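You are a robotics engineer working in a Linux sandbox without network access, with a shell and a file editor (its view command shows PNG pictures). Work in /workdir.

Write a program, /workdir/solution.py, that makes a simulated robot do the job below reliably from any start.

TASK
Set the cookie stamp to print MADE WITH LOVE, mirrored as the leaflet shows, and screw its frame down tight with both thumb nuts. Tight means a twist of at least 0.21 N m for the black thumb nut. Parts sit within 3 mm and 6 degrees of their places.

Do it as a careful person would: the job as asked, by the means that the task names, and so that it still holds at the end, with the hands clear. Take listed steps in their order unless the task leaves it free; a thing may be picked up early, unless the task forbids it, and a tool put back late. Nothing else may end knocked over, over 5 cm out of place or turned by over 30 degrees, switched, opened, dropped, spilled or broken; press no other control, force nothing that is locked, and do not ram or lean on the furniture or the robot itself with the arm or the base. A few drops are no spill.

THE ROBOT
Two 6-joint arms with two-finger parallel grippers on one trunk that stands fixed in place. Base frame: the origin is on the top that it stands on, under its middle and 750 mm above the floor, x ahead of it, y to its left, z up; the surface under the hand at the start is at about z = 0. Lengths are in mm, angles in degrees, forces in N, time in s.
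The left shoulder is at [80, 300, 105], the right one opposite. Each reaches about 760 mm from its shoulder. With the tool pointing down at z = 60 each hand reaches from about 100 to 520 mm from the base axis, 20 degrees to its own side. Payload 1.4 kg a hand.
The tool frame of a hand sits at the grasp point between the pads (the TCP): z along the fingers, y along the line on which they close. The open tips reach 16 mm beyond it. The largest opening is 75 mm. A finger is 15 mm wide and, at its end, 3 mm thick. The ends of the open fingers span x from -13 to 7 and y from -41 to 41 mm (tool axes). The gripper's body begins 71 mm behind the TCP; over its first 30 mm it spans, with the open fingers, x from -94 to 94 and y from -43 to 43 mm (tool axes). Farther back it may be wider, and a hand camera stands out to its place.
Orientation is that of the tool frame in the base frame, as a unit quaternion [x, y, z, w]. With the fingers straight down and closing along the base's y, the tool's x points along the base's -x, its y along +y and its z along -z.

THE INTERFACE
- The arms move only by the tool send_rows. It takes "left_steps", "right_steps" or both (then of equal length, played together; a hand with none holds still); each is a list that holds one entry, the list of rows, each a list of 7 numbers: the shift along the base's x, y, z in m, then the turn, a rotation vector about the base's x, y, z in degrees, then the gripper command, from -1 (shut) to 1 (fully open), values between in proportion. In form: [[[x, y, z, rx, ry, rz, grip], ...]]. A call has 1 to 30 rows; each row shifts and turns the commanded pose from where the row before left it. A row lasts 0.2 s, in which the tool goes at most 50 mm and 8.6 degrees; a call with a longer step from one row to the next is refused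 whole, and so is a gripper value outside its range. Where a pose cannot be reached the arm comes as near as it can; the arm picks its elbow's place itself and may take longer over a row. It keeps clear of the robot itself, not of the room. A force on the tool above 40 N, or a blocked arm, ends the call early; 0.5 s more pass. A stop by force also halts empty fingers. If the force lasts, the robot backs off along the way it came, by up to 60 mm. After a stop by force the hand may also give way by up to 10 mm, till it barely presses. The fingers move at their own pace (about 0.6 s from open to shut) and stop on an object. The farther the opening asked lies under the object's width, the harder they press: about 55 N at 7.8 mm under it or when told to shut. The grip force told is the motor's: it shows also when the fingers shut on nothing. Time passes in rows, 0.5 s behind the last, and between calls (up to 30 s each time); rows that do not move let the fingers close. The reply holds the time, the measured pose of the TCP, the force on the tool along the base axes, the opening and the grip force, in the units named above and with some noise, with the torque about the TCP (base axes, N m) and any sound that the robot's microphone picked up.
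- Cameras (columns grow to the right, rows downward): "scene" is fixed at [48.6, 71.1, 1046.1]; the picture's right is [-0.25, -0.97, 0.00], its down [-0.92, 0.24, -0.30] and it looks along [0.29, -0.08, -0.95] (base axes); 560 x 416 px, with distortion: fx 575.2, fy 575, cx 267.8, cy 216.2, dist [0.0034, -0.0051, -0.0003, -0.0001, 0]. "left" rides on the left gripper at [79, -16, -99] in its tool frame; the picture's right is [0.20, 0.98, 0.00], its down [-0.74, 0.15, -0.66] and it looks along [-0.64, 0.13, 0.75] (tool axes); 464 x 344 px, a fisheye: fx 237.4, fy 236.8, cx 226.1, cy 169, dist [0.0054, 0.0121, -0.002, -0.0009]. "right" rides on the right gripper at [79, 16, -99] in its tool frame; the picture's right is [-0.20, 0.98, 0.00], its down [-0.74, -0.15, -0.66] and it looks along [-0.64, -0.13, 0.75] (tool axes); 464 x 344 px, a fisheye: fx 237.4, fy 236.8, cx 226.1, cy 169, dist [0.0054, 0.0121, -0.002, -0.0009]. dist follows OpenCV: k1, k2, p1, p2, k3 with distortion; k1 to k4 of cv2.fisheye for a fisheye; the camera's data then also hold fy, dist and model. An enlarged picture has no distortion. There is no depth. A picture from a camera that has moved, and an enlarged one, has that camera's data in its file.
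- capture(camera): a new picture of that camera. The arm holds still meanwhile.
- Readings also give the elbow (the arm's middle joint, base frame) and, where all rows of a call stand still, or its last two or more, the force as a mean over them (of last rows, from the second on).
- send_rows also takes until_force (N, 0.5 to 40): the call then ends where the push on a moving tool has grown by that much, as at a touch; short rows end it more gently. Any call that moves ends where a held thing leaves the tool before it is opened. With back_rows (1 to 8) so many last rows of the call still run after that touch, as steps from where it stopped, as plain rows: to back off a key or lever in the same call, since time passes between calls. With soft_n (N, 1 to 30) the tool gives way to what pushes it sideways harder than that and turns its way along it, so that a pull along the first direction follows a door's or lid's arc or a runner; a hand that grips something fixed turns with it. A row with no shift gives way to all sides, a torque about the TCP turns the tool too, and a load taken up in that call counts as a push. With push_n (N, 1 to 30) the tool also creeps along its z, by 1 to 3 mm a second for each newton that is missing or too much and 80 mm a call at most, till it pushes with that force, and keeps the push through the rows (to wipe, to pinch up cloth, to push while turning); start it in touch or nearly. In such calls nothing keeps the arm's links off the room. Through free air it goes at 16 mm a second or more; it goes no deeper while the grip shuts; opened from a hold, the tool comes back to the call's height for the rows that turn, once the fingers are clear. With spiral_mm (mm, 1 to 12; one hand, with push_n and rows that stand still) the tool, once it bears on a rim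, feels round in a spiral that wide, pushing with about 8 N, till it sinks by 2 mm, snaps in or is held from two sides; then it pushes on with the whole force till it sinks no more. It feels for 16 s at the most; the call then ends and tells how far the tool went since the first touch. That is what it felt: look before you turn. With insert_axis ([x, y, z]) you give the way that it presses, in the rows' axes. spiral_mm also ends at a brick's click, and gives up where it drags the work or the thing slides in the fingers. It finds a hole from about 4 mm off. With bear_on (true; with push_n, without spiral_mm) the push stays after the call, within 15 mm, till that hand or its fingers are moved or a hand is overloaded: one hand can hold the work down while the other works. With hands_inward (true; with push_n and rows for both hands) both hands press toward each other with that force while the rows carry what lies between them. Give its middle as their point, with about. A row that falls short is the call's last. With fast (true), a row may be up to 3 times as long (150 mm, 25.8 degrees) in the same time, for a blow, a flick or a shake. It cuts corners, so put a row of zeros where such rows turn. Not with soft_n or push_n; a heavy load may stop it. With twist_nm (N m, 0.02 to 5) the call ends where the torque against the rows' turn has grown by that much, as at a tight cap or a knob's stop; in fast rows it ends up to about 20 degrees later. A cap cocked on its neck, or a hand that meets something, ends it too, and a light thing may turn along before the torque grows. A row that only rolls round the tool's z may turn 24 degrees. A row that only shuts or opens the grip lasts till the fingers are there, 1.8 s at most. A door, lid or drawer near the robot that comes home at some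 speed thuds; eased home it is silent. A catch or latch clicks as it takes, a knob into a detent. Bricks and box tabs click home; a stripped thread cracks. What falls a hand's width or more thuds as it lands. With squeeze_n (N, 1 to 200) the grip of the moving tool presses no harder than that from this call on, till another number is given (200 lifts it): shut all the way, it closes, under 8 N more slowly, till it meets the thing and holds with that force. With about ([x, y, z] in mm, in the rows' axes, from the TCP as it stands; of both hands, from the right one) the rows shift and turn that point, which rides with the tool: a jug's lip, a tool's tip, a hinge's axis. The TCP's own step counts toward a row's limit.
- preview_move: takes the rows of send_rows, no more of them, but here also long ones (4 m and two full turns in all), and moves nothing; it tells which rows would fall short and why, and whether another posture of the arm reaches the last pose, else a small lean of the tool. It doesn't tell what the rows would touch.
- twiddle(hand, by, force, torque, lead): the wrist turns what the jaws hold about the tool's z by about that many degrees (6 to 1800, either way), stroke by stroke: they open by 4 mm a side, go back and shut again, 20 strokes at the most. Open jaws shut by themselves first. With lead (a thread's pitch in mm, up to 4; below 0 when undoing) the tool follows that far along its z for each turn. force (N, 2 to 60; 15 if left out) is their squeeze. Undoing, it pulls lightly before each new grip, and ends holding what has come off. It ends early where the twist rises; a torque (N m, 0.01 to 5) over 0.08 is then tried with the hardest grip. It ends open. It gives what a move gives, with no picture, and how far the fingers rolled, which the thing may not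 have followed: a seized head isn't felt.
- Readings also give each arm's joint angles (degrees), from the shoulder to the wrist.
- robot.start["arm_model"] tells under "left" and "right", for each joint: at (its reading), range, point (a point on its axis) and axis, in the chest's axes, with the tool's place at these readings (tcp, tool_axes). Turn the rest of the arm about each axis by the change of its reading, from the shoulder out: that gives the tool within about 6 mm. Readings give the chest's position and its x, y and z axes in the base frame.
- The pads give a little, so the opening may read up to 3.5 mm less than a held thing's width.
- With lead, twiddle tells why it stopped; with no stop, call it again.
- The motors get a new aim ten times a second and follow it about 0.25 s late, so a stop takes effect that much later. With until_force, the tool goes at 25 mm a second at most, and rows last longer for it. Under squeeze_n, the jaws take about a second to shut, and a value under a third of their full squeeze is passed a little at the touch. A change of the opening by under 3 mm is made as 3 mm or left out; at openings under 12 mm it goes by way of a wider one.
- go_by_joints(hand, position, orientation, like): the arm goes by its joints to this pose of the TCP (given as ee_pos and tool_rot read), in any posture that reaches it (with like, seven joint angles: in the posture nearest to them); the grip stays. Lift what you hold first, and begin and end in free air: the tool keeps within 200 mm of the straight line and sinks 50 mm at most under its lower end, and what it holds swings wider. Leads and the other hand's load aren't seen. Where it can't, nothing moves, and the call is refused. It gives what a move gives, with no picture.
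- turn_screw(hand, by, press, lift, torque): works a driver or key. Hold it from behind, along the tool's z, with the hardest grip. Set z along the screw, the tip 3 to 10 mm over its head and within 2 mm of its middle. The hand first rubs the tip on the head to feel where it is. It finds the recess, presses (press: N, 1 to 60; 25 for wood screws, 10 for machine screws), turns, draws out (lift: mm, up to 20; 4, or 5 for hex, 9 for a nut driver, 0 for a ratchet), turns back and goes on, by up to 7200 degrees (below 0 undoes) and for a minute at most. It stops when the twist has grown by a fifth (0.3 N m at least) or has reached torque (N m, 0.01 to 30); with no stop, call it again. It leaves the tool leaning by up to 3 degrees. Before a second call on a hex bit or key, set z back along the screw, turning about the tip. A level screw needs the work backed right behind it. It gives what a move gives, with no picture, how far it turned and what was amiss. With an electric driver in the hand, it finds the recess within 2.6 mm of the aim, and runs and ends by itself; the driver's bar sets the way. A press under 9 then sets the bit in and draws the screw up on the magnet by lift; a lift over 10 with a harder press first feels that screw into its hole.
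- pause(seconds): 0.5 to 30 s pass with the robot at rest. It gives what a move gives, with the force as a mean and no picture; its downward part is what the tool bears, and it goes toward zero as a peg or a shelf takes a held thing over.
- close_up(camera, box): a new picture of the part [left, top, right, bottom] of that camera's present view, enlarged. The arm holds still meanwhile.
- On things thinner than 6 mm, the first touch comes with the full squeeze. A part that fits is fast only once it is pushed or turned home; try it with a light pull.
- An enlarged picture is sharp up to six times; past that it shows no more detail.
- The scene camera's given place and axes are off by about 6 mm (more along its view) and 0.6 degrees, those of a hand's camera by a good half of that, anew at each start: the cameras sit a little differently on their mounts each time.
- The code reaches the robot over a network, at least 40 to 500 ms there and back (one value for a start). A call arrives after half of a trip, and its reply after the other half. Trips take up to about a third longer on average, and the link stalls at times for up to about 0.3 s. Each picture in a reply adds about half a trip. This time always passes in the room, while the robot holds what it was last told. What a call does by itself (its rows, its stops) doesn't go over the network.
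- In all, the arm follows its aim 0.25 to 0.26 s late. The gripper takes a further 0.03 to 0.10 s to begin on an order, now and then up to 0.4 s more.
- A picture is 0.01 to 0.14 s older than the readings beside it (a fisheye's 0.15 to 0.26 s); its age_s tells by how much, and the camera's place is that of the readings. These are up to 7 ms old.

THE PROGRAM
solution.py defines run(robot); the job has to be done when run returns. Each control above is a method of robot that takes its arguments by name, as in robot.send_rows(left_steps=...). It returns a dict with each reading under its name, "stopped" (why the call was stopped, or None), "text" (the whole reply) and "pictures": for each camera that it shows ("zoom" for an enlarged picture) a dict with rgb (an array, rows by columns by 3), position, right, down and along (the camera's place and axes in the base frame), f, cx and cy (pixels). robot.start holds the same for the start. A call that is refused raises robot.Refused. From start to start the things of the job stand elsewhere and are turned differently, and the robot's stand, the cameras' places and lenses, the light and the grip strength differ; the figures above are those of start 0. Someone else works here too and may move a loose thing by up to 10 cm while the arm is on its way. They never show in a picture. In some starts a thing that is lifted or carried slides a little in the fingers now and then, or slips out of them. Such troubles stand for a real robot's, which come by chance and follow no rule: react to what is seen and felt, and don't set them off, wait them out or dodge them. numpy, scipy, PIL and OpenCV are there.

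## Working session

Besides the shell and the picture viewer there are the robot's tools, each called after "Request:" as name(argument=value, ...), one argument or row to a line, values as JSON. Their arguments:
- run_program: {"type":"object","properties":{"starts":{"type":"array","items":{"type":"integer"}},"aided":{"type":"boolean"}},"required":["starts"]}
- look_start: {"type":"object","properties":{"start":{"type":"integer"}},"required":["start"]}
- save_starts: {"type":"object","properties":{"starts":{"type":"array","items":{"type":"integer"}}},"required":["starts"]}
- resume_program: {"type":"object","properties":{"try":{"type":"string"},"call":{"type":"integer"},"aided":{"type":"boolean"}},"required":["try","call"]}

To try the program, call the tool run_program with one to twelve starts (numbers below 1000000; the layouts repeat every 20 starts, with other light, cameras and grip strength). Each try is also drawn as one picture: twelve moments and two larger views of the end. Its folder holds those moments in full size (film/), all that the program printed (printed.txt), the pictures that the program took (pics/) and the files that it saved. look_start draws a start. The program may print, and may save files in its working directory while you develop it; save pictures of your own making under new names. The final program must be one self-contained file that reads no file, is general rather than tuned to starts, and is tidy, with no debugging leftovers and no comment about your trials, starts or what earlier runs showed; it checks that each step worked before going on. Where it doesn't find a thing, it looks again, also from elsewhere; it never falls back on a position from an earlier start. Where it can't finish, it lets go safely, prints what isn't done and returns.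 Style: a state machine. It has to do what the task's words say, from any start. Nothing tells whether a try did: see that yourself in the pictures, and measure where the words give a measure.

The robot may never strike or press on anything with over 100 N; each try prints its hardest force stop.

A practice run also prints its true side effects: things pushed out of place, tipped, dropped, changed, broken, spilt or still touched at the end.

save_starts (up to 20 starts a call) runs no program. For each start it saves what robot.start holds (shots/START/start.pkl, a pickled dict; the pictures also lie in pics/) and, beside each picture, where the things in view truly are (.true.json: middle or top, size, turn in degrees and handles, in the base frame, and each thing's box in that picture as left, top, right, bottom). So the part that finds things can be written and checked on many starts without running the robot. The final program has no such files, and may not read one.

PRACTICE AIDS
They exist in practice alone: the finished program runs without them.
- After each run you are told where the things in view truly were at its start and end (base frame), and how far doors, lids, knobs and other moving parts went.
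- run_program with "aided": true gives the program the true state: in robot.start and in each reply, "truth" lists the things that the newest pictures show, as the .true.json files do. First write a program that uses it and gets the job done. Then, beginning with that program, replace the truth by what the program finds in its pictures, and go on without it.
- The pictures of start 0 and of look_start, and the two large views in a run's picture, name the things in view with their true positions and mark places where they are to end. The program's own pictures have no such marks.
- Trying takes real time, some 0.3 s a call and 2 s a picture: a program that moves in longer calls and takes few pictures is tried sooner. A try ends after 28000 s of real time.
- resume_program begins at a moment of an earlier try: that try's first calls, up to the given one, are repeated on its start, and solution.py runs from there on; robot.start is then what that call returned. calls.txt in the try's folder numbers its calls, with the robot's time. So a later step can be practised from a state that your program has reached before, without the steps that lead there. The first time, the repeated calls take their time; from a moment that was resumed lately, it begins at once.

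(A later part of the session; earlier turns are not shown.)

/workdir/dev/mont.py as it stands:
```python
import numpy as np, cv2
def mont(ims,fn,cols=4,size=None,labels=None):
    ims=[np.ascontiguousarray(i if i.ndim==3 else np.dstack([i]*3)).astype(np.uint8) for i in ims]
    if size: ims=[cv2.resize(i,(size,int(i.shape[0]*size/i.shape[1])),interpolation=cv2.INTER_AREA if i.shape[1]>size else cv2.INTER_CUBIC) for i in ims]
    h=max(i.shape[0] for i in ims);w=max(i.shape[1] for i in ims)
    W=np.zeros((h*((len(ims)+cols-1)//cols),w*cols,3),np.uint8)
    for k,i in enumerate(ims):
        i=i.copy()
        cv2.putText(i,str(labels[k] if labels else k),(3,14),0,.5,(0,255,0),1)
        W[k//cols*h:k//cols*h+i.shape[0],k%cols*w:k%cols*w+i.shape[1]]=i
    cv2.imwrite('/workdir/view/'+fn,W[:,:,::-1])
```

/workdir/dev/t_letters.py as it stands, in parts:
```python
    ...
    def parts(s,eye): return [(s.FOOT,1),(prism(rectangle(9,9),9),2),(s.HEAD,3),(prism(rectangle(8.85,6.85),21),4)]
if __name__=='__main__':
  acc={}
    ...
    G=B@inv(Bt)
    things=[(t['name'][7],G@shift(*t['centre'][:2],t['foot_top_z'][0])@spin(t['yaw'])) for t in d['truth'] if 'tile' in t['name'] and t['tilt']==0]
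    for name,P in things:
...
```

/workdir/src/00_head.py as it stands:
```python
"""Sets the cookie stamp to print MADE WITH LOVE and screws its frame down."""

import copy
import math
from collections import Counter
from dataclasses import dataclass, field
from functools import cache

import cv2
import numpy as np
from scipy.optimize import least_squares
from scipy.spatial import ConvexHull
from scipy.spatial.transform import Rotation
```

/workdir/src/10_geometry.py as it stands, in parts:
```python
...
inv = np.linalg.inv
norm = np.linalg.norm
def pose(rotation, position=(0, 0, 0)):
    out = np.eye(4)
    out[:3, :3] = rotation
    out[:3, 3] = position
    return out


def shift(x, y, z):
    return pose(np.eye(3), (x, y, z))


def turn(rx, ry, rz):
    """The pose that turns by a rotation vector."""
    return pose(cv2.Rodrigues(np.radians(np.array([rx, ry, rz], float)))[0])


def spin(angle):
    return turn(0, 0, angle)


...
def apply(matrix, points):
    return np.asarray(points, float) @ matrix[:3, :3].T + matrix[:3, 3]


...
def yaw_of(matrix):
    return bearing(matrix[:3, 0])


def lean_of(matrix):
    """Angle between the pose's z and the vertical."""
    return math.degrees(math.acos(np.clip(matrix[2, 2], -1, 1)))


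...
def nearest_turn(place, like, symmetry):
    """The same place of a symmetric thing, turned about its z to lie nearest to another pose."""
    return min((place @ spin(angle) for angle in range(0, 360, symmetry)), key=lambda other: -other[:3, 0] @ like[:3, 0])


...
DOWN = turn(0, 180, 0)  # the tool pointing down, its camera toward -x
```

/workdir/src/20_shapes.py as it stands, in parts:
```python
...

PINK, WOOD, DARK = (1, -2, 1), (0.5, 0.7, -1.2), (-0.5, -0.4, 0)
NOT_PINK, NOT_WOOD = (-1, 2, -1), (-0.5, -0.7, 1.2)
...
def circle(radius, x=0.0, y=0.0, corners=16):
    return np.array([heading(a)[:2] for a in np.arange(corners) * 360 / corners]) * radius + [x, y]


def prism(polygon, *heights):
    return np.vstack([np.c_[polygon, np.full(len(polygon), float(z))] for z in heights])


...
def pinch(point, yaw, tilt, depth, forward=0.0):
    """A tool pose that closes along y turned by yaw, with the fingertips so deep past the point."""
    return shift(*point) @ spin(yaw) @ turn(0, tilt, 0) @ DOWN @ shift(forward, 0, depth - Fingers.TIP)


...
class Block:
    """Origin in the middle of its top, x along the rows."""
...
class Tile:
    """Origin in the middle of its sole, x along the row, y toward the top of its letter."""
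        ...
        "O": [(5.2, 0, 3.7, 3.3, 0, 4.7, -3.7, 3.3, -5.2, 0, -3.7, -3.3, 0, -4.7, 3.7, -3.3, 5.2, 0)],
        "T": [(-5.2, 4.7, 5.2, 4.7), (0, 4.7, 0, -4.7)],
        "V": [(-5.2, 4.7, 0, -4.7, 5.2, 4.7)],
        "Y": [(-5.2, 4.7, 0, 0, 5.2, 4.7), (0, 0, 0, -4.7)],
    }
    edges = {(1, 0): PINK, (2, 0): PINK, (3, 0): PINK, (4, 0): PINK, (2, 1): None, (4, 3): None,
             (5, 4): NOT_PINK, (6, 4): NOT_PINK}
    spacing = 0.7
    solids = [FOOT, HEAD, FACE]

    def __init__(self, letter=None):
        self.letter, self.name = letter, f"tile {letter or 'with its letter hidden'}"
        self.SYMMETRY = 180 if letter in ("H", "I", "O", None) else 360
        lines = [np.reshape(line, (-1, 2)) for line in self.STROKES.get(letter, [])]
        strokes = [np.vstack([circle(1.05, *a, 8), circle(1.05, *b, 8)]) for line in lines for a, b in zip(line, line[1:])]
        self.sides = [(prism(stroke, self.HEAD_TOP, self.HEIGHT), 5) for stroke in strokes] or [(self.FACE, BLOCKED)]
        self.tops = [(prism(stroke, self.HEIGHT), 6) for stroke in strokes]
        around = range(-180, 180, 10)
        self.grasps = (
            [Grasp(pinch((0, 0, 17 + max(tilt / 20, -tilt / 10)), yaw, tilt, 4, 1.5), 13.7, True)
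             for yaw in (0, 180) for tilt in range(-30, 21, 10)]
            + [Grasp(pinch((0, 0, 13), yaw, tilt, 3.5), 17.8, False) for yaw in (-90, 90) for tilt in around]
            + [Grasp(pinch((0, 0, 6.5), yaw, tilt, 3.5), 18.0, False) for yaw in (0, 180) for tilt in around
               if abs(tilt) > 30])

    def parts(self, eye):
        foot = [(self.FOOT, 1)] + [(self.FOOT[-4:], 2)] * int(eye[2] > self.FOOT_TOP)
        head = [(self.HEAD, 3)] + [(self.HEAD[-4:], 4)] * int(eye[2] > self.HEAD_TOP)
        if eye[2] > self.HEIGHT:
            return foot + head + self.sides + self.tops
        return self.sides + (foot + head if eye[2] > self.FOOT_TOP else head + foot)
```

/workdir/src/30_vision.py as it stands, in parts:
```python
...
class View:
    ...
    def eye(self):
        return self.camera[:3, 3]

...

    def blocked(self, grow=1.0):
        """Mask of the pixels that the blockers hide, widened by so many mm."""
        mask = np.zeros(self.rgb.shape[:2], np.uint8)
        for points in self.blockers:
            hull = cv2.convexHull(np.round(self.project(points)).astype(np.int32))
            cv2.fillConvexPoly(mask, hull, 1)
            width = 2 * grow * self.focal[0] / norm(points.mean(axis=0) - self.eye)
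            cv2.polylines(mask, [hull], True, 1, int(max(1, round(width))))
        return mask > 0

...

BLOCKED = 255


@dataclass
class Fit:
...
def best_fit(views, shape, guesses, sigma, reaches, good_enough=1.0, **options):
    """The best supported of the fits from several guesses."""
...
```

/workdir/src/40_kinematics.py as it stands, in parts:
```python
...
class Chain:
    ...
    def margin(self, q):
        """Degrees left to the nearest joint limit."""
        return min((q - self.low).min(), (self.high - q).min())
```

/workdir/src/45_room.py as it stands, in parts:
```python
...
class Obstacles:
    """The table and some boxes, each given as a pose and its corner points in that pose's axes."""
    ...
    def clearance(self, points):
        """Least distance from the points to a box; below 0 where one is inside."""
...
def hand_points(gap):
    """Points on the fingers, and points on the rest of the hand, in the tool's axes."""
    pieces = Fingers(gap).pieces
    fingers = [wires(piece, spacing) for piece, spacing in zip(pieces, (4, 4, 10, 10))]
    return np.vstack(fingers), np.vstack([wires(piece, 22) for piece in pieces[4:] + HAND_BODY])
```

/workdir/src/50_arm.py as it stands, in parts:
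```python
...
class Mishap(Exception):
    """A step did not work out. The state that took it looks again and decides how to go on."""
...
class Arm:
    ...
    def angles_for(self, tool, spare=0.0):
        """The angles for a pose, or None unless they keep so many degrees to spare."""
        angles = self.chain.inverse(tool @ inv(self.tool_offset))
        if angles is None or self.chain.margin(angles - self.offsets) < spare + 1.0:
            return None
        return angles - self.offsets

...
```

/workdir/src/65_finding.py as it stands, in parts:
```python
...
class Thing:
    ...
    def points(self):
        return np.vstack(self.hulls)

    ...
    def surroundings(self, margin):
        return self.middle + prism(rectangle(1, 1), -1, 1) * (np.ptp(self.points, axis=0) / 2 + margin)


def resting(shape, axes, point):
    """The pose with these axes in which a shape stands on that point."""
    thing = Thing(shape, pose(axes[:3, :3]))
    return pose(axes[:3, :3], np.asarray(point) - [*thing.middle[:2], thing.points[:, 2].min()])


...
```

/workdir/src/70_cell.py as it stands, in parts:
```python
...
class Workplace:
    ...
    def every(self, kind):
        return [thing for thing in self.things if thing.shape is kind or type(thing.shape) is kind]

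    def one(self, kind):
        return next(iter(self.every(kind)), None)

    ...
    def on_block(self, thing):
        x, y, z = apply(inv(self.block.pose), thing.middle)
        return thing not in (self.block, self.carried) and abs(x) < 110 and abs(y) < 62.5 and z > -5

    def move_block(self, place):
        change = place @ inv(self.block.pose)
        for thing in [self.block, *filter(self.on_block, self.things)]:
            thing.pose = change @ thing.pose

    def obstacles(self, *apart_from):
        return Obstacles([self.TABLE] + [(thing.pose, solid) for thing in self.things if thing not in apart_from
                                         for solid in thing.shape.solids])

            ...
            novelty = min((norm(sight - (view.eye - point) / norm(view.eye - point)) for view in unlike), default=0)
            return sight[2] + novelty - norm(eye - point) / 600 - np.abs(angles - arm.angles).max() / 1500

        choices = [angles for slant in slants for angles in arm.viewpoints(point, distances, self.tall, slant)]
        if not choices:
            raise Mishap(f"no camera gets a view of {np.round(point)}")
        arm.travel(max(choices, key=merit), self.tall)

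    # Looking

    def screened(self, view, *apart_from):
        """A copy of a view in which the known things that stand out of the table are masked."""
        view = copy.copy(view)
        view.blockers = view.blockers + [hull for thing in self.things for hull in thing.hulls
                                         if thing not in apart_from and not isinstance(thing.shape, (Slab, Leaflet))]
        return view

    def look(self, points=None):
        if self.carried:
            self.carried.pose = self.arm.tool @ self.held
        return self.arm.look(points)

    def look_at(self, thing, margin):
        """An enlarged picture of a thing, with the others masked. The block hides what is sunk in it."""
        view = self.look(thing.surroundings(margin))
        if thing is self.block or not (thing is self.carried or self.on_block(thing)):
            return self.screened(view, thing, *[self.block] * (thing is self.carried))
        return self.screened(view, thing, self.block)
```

```bash
cd /workdir && python - <<'EOF'
s=open('src/70_cell.py').read()
a=s.index('    # Looking')
s=s[:a]+'''    # Looking

    def look(self, points=None):
        if self.carried:
            self.carried.pose = self.arm.tool @ self.held
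        return self.arm.look(points)

    def unexplained(self, view):
        """The view with all known things masked that stand out of the table."""
        return view.masked([hull for thing in self.things if not isinstance(thing.shape, (Slab, Leaflet))
                            for hull in thing.hulls])

    def screened(self, view, points, *apart_from):
        """The view with the known things masked that may stand between the camera and some points."""
        hulls = []
        for thing in self.things:
            local = apply(inv(thing.pose), np.vstack([points, view.eye]))
            for solid in thing.shape.solids if thing not in apart_from else ():
                beside = np.maximum(local.min(axis=0) - solid.max(axis=0), solid.min(axis=0) - local.max(axis=0))
                if beside.max() < -3.5:
                    hulls.append(apply(thing.pose, solid))
        return view.masked(hulls)

    def look_at(self, thing, margin):
        """An enlarged picture of a thing, and its shape as far as the block lets it show."""
        if thing is self.carried:
            thing.pose = self.arm.tool @ self.held
        sunk = isinstance(thing.shape, Tile) and self.on_block(thing)
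        shape = Tile(thing.shape.letter, sunk=True) if sunk else thing.shape
        view = self.look(thing.surroundings(margin))
        return self.screened(view, Thing(shape, thing.pose).points, thing), shape

    def measure(self, thing, stray=4.0):
        """Fits a thing that lies about where it is thought to be. Tells whether it was seen there."""
        view, shape = self.look_at(thing, 6 + 2 * stray)
        guesses = [shift(x, y, 0) @ thing.pose for x, y in [(0, 0), *circle(stray, corners=4)]]
        fit = best_fit([view], shape, guesses, [2 * stray, 2 * stray, 2.5, 2.5, 2.5, 8], COARSE, 0.75)
        if fit.support < 0.5 or fit.count < 25:
            return False
        thing.pose = fit.pose
        return True

    def measure_block(self, near):
        """Fits the block to a picture of it, which takes out what the arm is off by in this posture."""
        block = self.block
        view = self.look(apply(block.pose, prism(Block.OUTLINE, -10, 0)))
        view = self.screened(view, block.points, block)
        level = shift(*block.pose[:2, 3], Block.HEIGHT) @ spin(yaw_of(block.pose))
        fit = best_fit([view], BLOCK, [block.pose, level], [4, 4, 2, 0.5, 0.5, 2], COARSE, 0.8, prior=level)
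        if fit.support < 0.6:
            raise Mishap("the block is not where it was")
        self.move_block(fit.pose)

    def measure_held(self):
        """Fits the thing in the hand; the pads keep it from turning or shifting across them."""
        thing, tool = self.carried, self.arm.tool
        view, shape = self.look_at(thing, 10)
        slides = [np.eye(4), shift(0, 0, 4), shift(4, 0, 0), shift(-4, 0, 0), turn(0, 15, 0), turn(0, -15, 0)]
        fit = best_fit([view], shape, [tool @ slide @ self.held for slide in slides], [3, 1, 2, 1.5, 6, 1.5], COARSE[1:],
                       0.7, axes=tool[:3, :3])
        if fit.support < 0.45:
            raise Mishap(f"the {thing.shape.name} is not seen in the fingers")
        self.held, thing.pose = inv(tool) @ fit.pose, fit.pose
'''
open('src/70_cell.py','w').write(s)
s=open('src/30_vision.py').read()
s=s.replace('''    def blocked(self''','''    def masked(self, hulls):
        other = copy.copy(self)
        other.blockers = self.blockers + hulls
        return other

    def blocked(self''')
open('src/30_vision.py','w').write(s)
s=open('src/20_shapes.py').read()
s=s.replace('''    def __init__(self, letter=None):
        self.letter,''','''    def __init__(self, letter=None, sunk=False):
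        self.solids = [self.HEAD, self.FACE] if sunk else [self.FOOT, self.HEAD, self.FACE]
        self.foot_label = BLOCKED if sunk else 1
        self.letter,''').replace("    solids = [FOOT, HEAD, FACE]\n","").replace("foot = [(self.FOOT, 1)]","foot = [(self.FOOT, self.foot_label)]")
s=s.replace('''PINK, WOOD, DARK =''','''BLOCKED = 255  # the label of what hides other things, and has no edges to go by
PINK, WOOD, DARK =''')
open('src/20_shapes.py','w').write(s)
s=open('src/30_vision.py').read()
s=s.replace("BLOCKED = 255\n\n\n","")
open('src/30_vision.py','w').write(s)
EOF
cat > src/75_planning.py <<'EOF'


# ----------------------------------------------------------------------------------------------
# Choosing how to take a thing: straight to its place, or by way of a free spot on the table
# ----------------------------------------------------------------------------------------------

NEVER = math.inf
JAW_ROOM = 4.5  # mm on each side of a thing as the open fingers come down


def opening_for(grasp):
    return max(13, round(grasp.width + 2 * JAW_ROOM))


class Planner:
    """Weighs the ways to bring a thing to one of some target poses. Costs are lower where it is easier."""

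    def __init__(self, place, thing, targets):
        self.place, self.thing, self.targets = place, thing, targets
        self.obstacles = place.obstacles(thing)
        self.grasps = thing.shape.grasps
        self.insertion, self.onward = cache(self.insertion), cache(self.onward)

    def hand_cost(self, arm, tool, grasp):
        if tool[2, 2] > -0.7 or abs(tool[2, 1]) > 0.45:
            return NEVER
        angles = arm.angles_for(tool, 1.0)
        if angles is None:
            return NEVER
        fingers, body = hand_points(opening_for(grasp))
        room = min(self.obstacles.clearance(apply(tool, fingers)), self.obstacles.clearance(apply(tool, body)) - 8)
        if room > 1.2:
            room = min(room, self.obstacles.clearance(apply(tool, hand_points(round(grasp.width))[0])))
        if room <= 1.2:
            return NEVER
        return (30 / room + 0.5 * max(0.0, 12 - arm.chain.margin(angles)) + 0.2 * lean_of(tool @ DOWN)
                + 30 * abs(tool[2, 1]))

    def insertion_at(self, arm, grasp, held):
        """Cost and target for setting the thing into its place when it is held like this."""
        choices = [(self.hand_cost(arm, target @ inv(held), grasp), target) for target in self.targets if grasp.exact]
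        return min(choices, key=lambda choice: choice[0], default=(NEVER, None))

    def insertion(self, arm, grasp):
        return self.insertion_at(arm, grasp, inv(grasp.tool))[0]

    def direct(self, start):
        """Cost, arm and grasp for taking the thing from that pose straight to its place."""
        choices = [(self.insertion(arm, grasp) + self.hand_cost(arm, start @ grasp.tool, grasp), arm, grasp)
                   for arm in self.place.arms for grasp in self.grasps if self.insertion(arm, grasp) < NEVER]
        return min(choices, key=lambda choice: choice[0], default=(NEVER, None, None))

    @cached_property
    def spots(self):
        """Some free spots on the table that both arms reach."""
        radius = np.ptp(np.vstack(self.thing.shape.solids), axis=0).max() / 2
        ring = np.vstack([prism(circle(share * radius + 18 * share), 3) for share in (0.3, 1)])
        others = Obstacles([(thing.pose, solid) for thing in self.place.things if thing is not self.thing
                            for solid in thing.shape.solids])
        grid = sorted((np.array([x, y, 0.0]) for x in range(165, 330, 25) for y in range(-260, 261, 40)),
                      key=lambda spot: norm(spot[:2] - (200, 0)))
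        return list(itertools.islice((spot for spot in grid if others.clearance(spot + ring) > 8), 4))

    def lying(self, rest, spot, yaw):
        return resting(self.thing.shape, spin(yaw) @ self.thing.shape.RESTS[rest], self.spots[spot])

    def onward(self, rest, spot, yaw):
        """What it will cost to go on once the thing is put down like this."""
        if rest > 0:
            return 300 + 300 * (self.thing.shape.RESTS[rest][2, 2] < -0.5)
        return min(self.direct(self.lying(rest, spot, yaw))[0], 200) if self.targets else 0

    def put_down(self, arm, grasp, held):
        """Cost, tool pose and the thing's pose afterward, for the best way to put it on a free spot.

        It may be let go with a lean that is small enough for it to tip onto the side wanted.
        """
        best = (NEVER, None, None)
        for rest, axes in enumerate(self.thing.shape.RESTS):
            tool = axes @ inv(held)
            if abs(tool[2, 1]) > 0.25 or best[0] < 300:
                continue
            tilt = math.degrees(math.atan2(-tool[2, 0], -tool[2, 2]))
            lean = np.clip(tilt, -40, 30) - tilt
            if abs(lean) > 26:
                continue
            for spot, yaw in itertools.product(range(len(self.spots)), range(0, 360, 30)):
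                let_go = resting(self.thing.shape, spin(yaw) @ turn(*tool[:3, 1] * lean) @ axes, self.spots[spot])
                cost = self.hand_cost(arm, let_go @ inv(held), grasp) + abs(lean) + spot
                if cost < best[0] and cost + self.onward(rest, spot, yaw) < best[0]:
                    best = (cost + self.onward(rest, spot, yaw), let_go @ inv(held), self.lying(rest, spot, yaw))
        return best

    def pick(self):
        """Cost, arm and grasp to begin with."""
        start = self.thing.pose
        best = self.direct(start)
        if best[0] > 45:
            picks = sorted(((self.hand_cost(arm, start @ grasp.tool, grasp), arm, grasp)
                            for arm in self.place.arms for grasp in self.grasps), key=lambda choice: choice[0])
            for cost, arm, grasp in picks:
                if cost + 40 < best[0]:
                    total = cost + 20 + self.put_down(arm, grasp, inv(grasp.tool))[0]
                    best = min(best, (total, arm, grasp), key=lambda choice: choice[0])
        return best
EOF
sed -i 's/^import math/import itertools\nimport math/; s/^from functools import cache/from functools import cache, cached_property/' src/00_head.py
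cat > dev/t_plan.py <<'EOF'
from lib import *
import glob
class FakeRobot:
    def __init__(s,k): s.start=pickle.load(open(f'/workdir/shots/{k}/start.pkl','rb'))
def truth_of(k):
    seen={}
    for f in glob.glob(f'/workdir/shots/{k}/pics/*.true.json'):
        for t in json.load(open(f))['things']: seen[tuple(t['centre'])]=t
    return list(seen.values())
def build(k):
    w=Workplace(FakeRobot(k))
    for t in truth_of(k):
        n=t['name'];c=np.array(t['centre']);z0=t['foot_top_z'][0]
        if 'block' in n: w.things.insert(0,Thing(BLOCK,nearest_turn(shift(*c[:2],28)@spin(t['yaw']),spin(-90),180)))
        elif 'tile' in n:
            ax=spin(t['yaw'])@Tile.RESTS[{0:0,90:1,99:3}.get(t['tilt'],3)]
            w.things.append(Thing(TILES[n[7].upper()],resting(TILES[None],ax,[c[0],c[1],max(z0,0)])))
        elif 'frame' in n: w.things.append(Thing(FRAME,shift(*c[:2],12)@spin(t['yaw'])))
        elif 'nut' in n: w.things.append(Thing(NUT,shift(*c)@spin(t['yaw'])@turn(t['tilt'],0,0)@shift(0,0,7.5)))
    return w
if __name__=='__main__':
  for k in map(int,sys.argv[1:]) if sys.argv[1:] else range(20):
    w=build(k);B=w.block.pose;out=[];t0=time.time()
    def go(th,tg):
        log=''
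        for it in range(4):
            p=Planner(w,th,tg);c,a,g=p.pick()
            if c==NEVER: return log+'X!!'
            ci,T=p.insertion_at(a,g,inv(g.tool))
            cd=p.direct(th.pose)[0]
            if ci<NEVER and cd==c: th.pose=T;return log+a.side[0].upper()+str(round(c))
            c2,tool,after=p.put_down(a,g,inv(g.tool));th.pose=after;log+=a.side[0]
        return log+'LOOP!!'
    done=[]
    for (x,y),l in zip(Block.POCKETS,'EDAMHTIWEVOL'):
        cand=[t for t in w.every(Tile) if t.shape.letter==l.replace('W','M') and t not in done]
        if not cand: out.append(l+'?');continue
        th=cand[0];done.append(th)
        out.append(go(th,[B@shift(x,y,-9)@spin(a+180*(l=='W')) for a in range(0,360,th.shape.SYMMETRY)]))
    if w.one(FRAME): out.append('F:'+go(w.one(FRAME),[B@shift(0,0,2)@spin(a) for a in(0,180)]))
    for n,x in zip(w.every(NUT),(-92,92)): out.append('N:'+go(n,[B@shift(x,0,29)@spin(a) for a in range(0,360,15)]))
    print(k,' '.join(out),round(time.time()-t0,1),flush=True)
EOF
cd dev && time python t_plan.py
```

```text
0 L16 L14 R15 L21 R11 L18 llllLOOP!! L19 L12 lR14 L14 L18 F:R10 N:R5 N:R5 3.9
1 L9 L15 L16 L21 L9 L12 L13 L18 L9 L12 L10 L10 F:R10 N:R5 N:R5 1.9
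2 L13 L14 L12 L10 L10 L17 L13 L11 L10 R15 L14 L12 F:R10 N:R5 N:R5 2.0
3 lR10 L10 L11 L9 L11 L11 L10 L14 L9 L14 L10 L14 F:R10 N:R5 N:R5 2.4
4 L19 llllLOOP!! lR10 L27 R14 R23 L21 R23 L15 R15 L19 L21 F:R10 N:R5 N:R5 3.7
5 lL10 llllLOOP!! L11 L14 L10 lL10 L11 L14 lL10 L9 L10 L14 F:R9 N:R5 N:R5 4.2
6 lR15 llllLOOP!! L25 lR15 L17 L21 L21 L23 L14 L14 L15 L21 F:R12 N:rL8 N:rR8 2.7
7 lR10 R15 lR14 lR14 L10 L10 L11 L12 L9 L15 L9 L9 F:R10 N:R5 N:R5 2.1
8 L13 llllLOOP!! L9 L14 L9 L14 L11 llllLOOP!! L13 L15 L12 L10 F:R5 N:R10 N:R5 4.5
9 L10 L9 L9 L10 L9 L9 L10 L14 L10 L10 L9 L10 F:R10 N:rR8 N:R5 3.0
10 L14 L15 L21 L21 L14 L14 L21 lR10 L14 L16 L21 L21 F:R10 N:R5 N:R5 2.1
11 L14 llllLOOP!! lR10 lR14 L12 L14 L15 L16 R30 L11 L14 L14 F:R10 N:R9 N:R5 3.6
12 L9 L12 L13 L14 llllLOOP!! lL10 L10 L11 lL10 L9 llllLOOP!! lL10 F:R12 N:rL8 N:R5 5.9
13 lR10 lR14 lR14 R14 R15 L13 L13 L12 L9 L10 L9 L10 F:R10 N:R5 N:R5 2.0
14 L10 L10 L10 L13 L10 L11 llllLOOP!! L14 L13 L15 R14 R10 F:R10 N:R5 N:R5 3.7
15 lR10 lR10 R15 lR10 R9 R14 R16 R15 R19 lR10 L27 lR10 F:R10 N:R5 N:rR8 3.0
16 L15 L15 lR15 L23 L12 lL15 L15 L17 L9 lL11 L15 L14 F:R10 N:rL8 N:R5 2.2
17 L15 L10 L9 L9 L10 L15 L10 L10 L11 lL10 L10 L10 F:R10 N:R5 N:R9 1.9
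18 L18 L13 L15 L10 R10 L13 llllLOOP!! L10 L10 L14 L13 L12 F:R12 N:R6 N:lL8 4.2
19 L18 L24 L18 L19 L12 L11 L11 L15 L11 L10 L9 L10 F:R10 N:R5 N:rR8 2.2
real	1m2.491s
user	1m0.777s
sys	0m0.427s
```

```bash
cd /workdir && sed -i 's/math.atan2(-tool\[2, 0\], -tool\[2, 2\])/math.atan2(tool[2, 0], -tool[2, 2])/' src/75_planning.py && cd dev && python - <<'EOF'
from t_plan import *
for t in range(-50,46,5):
    T=pinch((0,0,9),0,t,3.5);f,b=hand_points(27)
    print(t,apply(T,f)[:,2].min().round(1),apply(T,b)[:,2].min().round(1),end=' | ')
EOF
python t_plan.py 0 4 5 6 8 11 12 14 18
```

```text
-50 1.4 -7.0 | -45 1.6 5.1 | -40 1.8 17.2 | -35 2.1 29.3 | -30 2.5 41.2 | -25 2.9 51.8 | -20 3.3 54.1 | -15 3.8 56.0 | -10 4.3 57.5 | -5 4.9 58.7 | 0 5.5 59.5 | 5 5.1 54.1 | 10 4.8 48.3 | 15 4.5 42.3 | 20 4.2 35.9 | 25 3.9 29.4 | 30 3.7 22.7 | 35 3.6 14.5 | 40 3.4 4.1 | 45 2.3 -6.2 | 0 L16 L14 R15 L21 R11 L18 llllLOOP!! L19 L12 lR14 L14 L18 F:R10 N:R5 N:R5 3.9
4 L19 lR15 lR14 L27 R14 R23 L21 R23 L15 R15 L19 L21 F:R10 N:R5 N:R5 2.0
5 lL10 lL10 L11 L14 L10 lL10 L11 L14 lL10 L9 L10 L14 F:R10 N:R5 N:R5 3.1
6 lR15 llllLOOP!! L25 lR15 L17 L21 L21 L23 L14 L14 L15 L21 F:R12 N:rL8 N:rR8 2.6
8 L13 llllLOOP!! L9 L14 L9 L14 L11 llllLOOP!! L13 L15 L12 L10 F:R5 N:R10 N:R5 4.1
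11 L14 lL15 lR14 lR14 L12 L14 L15 L16 R30 L11 L14 L14 F:R10 N:R9 N:R5 1.8
12 L9 L12 L13 L14 lL10 lL10 L10 L11 lL10 L9 lL10 lL10 F:R12 N:rL8 N:R5 2.6
14 L10 L10 L10 L13 L10 L11 llllLOOP!! L14 L13 L15 R14 R10 F:R10 N:R5 N:R5 4.0
18 L18 L13 L15 L10 R10 L13 llllLOOP!! L10 L10 L14 L13 L12 F:R12 N:R6 N:lL8 4.6
```

```bash
cd /workdir && sed -i 's/np.clip(tilt, -40, 30)/np.clip(tilt, -42, 36)/; s/abs(lean) > 26/abs(lean) > 27/' src/75_planning.py && cd dev && python t_plan.py 0 6 8 14 18
```

```text
0 L16 L14 R15 L21 R11 L18 llllLOOP!! L19 L12 lR14 L14 L18 F:R10 N:R5 N:R5 3.6
6 lR15 llllLOOP!! L25 lR15 L17 L21 L21 L23 L14 L14 L15 L21 F:R12 N:rL8 N:rR8 3.0
8 L13 lL12 L10 L14 L9 L14 L11 llllLOOP!! L13 L15 L12 L10 F:R5 N:R10 N:R5 3.3
14 L10 L10 L10 L13 L10 L11 llllLOOP!! L14 L13 L15 R14 R10 F:R10 N:R5 N:R5 4.1
18 L18 L13 L15 L10 R10 L13 llllLOOP!! L10 L10 L14 L13 L12 F:R12 N:R6 N:lL8 4.6
```

```bash
cd /workdir && python - <<'EOF'
s=open('src/75_planning.py').read()
s=s.replace('''class Planner:''','''def release_lean(axes, held):
    """The turn by which a held thing still leans when it is let go so as to tip into these axes.

    The hand can't tilt far above the table. None where the thing would not tip the right way.
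    """
    tool = axes @ inv(held)
    tilt = math.degrees(math.atan2(tool[2, 0], -tool[2, 2]))
    lean = np.clip(tilt, -42, 36) - tilt
    return tool[:3, 1] * lean if abs(tool[2, 1]) < 0.25 and abs(lean) < 27 else None


class Planner:''')
s=s.replace('''        self.insertion, self.onward = cache(self.insertion), cache(self.onward)
''','''        self.insertion, self.onward, self.righting = map(cache, (self.insertion, self.onward, self.righting))
''')
a=s.index('    def onward(');b=s.index('    def pick(')
s=s[:a]+'''    def righting(self, rest):
        """The grasps with which the thing can be turned from this way of lying toward upright."""
        rests = self.thing.shape.RESTS
        return [grasp for grasp in self.grasps for axes in rests
                if axes[2, 2] > rests[rest][2, 2] + 0.5 and release_lean(axes, inv(grasp.tool)) is not None]

    def onward(self, rest, spot, yaw):
        """What it will cost to go on once the thing is put down like this."""
        start = self.lying(rest, spot, yaw)
        if rest == 0:
            return min(self.direct(start)[0], 200) if self.targets else 0
        picks = [self.hand_cost(arm, start @ grasp.tool, grasp) for arm in self.place.arms for grasp in self.righting(rest)]
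        return 300 * round(1 - start[2, 2]) + min([200, *picks])

    def put_down(self, arm, grasp, held):
        """Cost, tool pose and the thing's pose afterward, for the best way to put it on a free spot."""
        best = (NEVER, None, None)
        for rest, axes in enumerate(self.thing.shape.RESTS):
            lean = release_lean(axes, held)
            if lean is None or best[0] < 300:
                continue
            for spot, yaw in itertools.product(range(len(self.spots)), range(0, 360, 30)):
                tool = resting(self.thing.shape, spin(yaw) @ turn(*lean) @ axes, self.spots[spot]) @ inv(held)
                cost = self.hand_cost(arm, tool, grasp) + norm(lean) + spot
                if cost < best[0] and cost + self.onward(rest, spot, yaw) < best[0]:
                    best = (cost + self.onward(rest, spot, yaw), tool, self.lying(rest, spot, yaw))
        return best

'''+s[b:]
open('src/75_planning.py','w').write(s)
EOF
cd dev && python t_plan.py 0 6 8 14 18
```

```text
0 L16 L14 R15 L21 R11 L18 llllLOOP!! L19 L12 lR14 L14 L18 F:R10 N:R5 N:R5 4.9
6 lR15 llllLOOP!! L25 lR15 L17 L21 L21 L23 L14 L14 L15 L21 F:R12 N:rL8 N:rR8 4.1
8 L13 lL12 L10 L14 L9 L14 L11 llllLOOP!! L13 L15 L12 L10 F:R5 N:R10 N:R5 4.2
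14 L10 L10 L10 L13 L10 L11 llllLOOP!! L14 L13 L15 R14 R10 F:R10 N:R5 N:R5 5.2
18 L18 L13 L15 L10 R10 L13 llL12 L15 L10 L14 L13 L12 F:R12 N:R6 N:lL8 3.9
```

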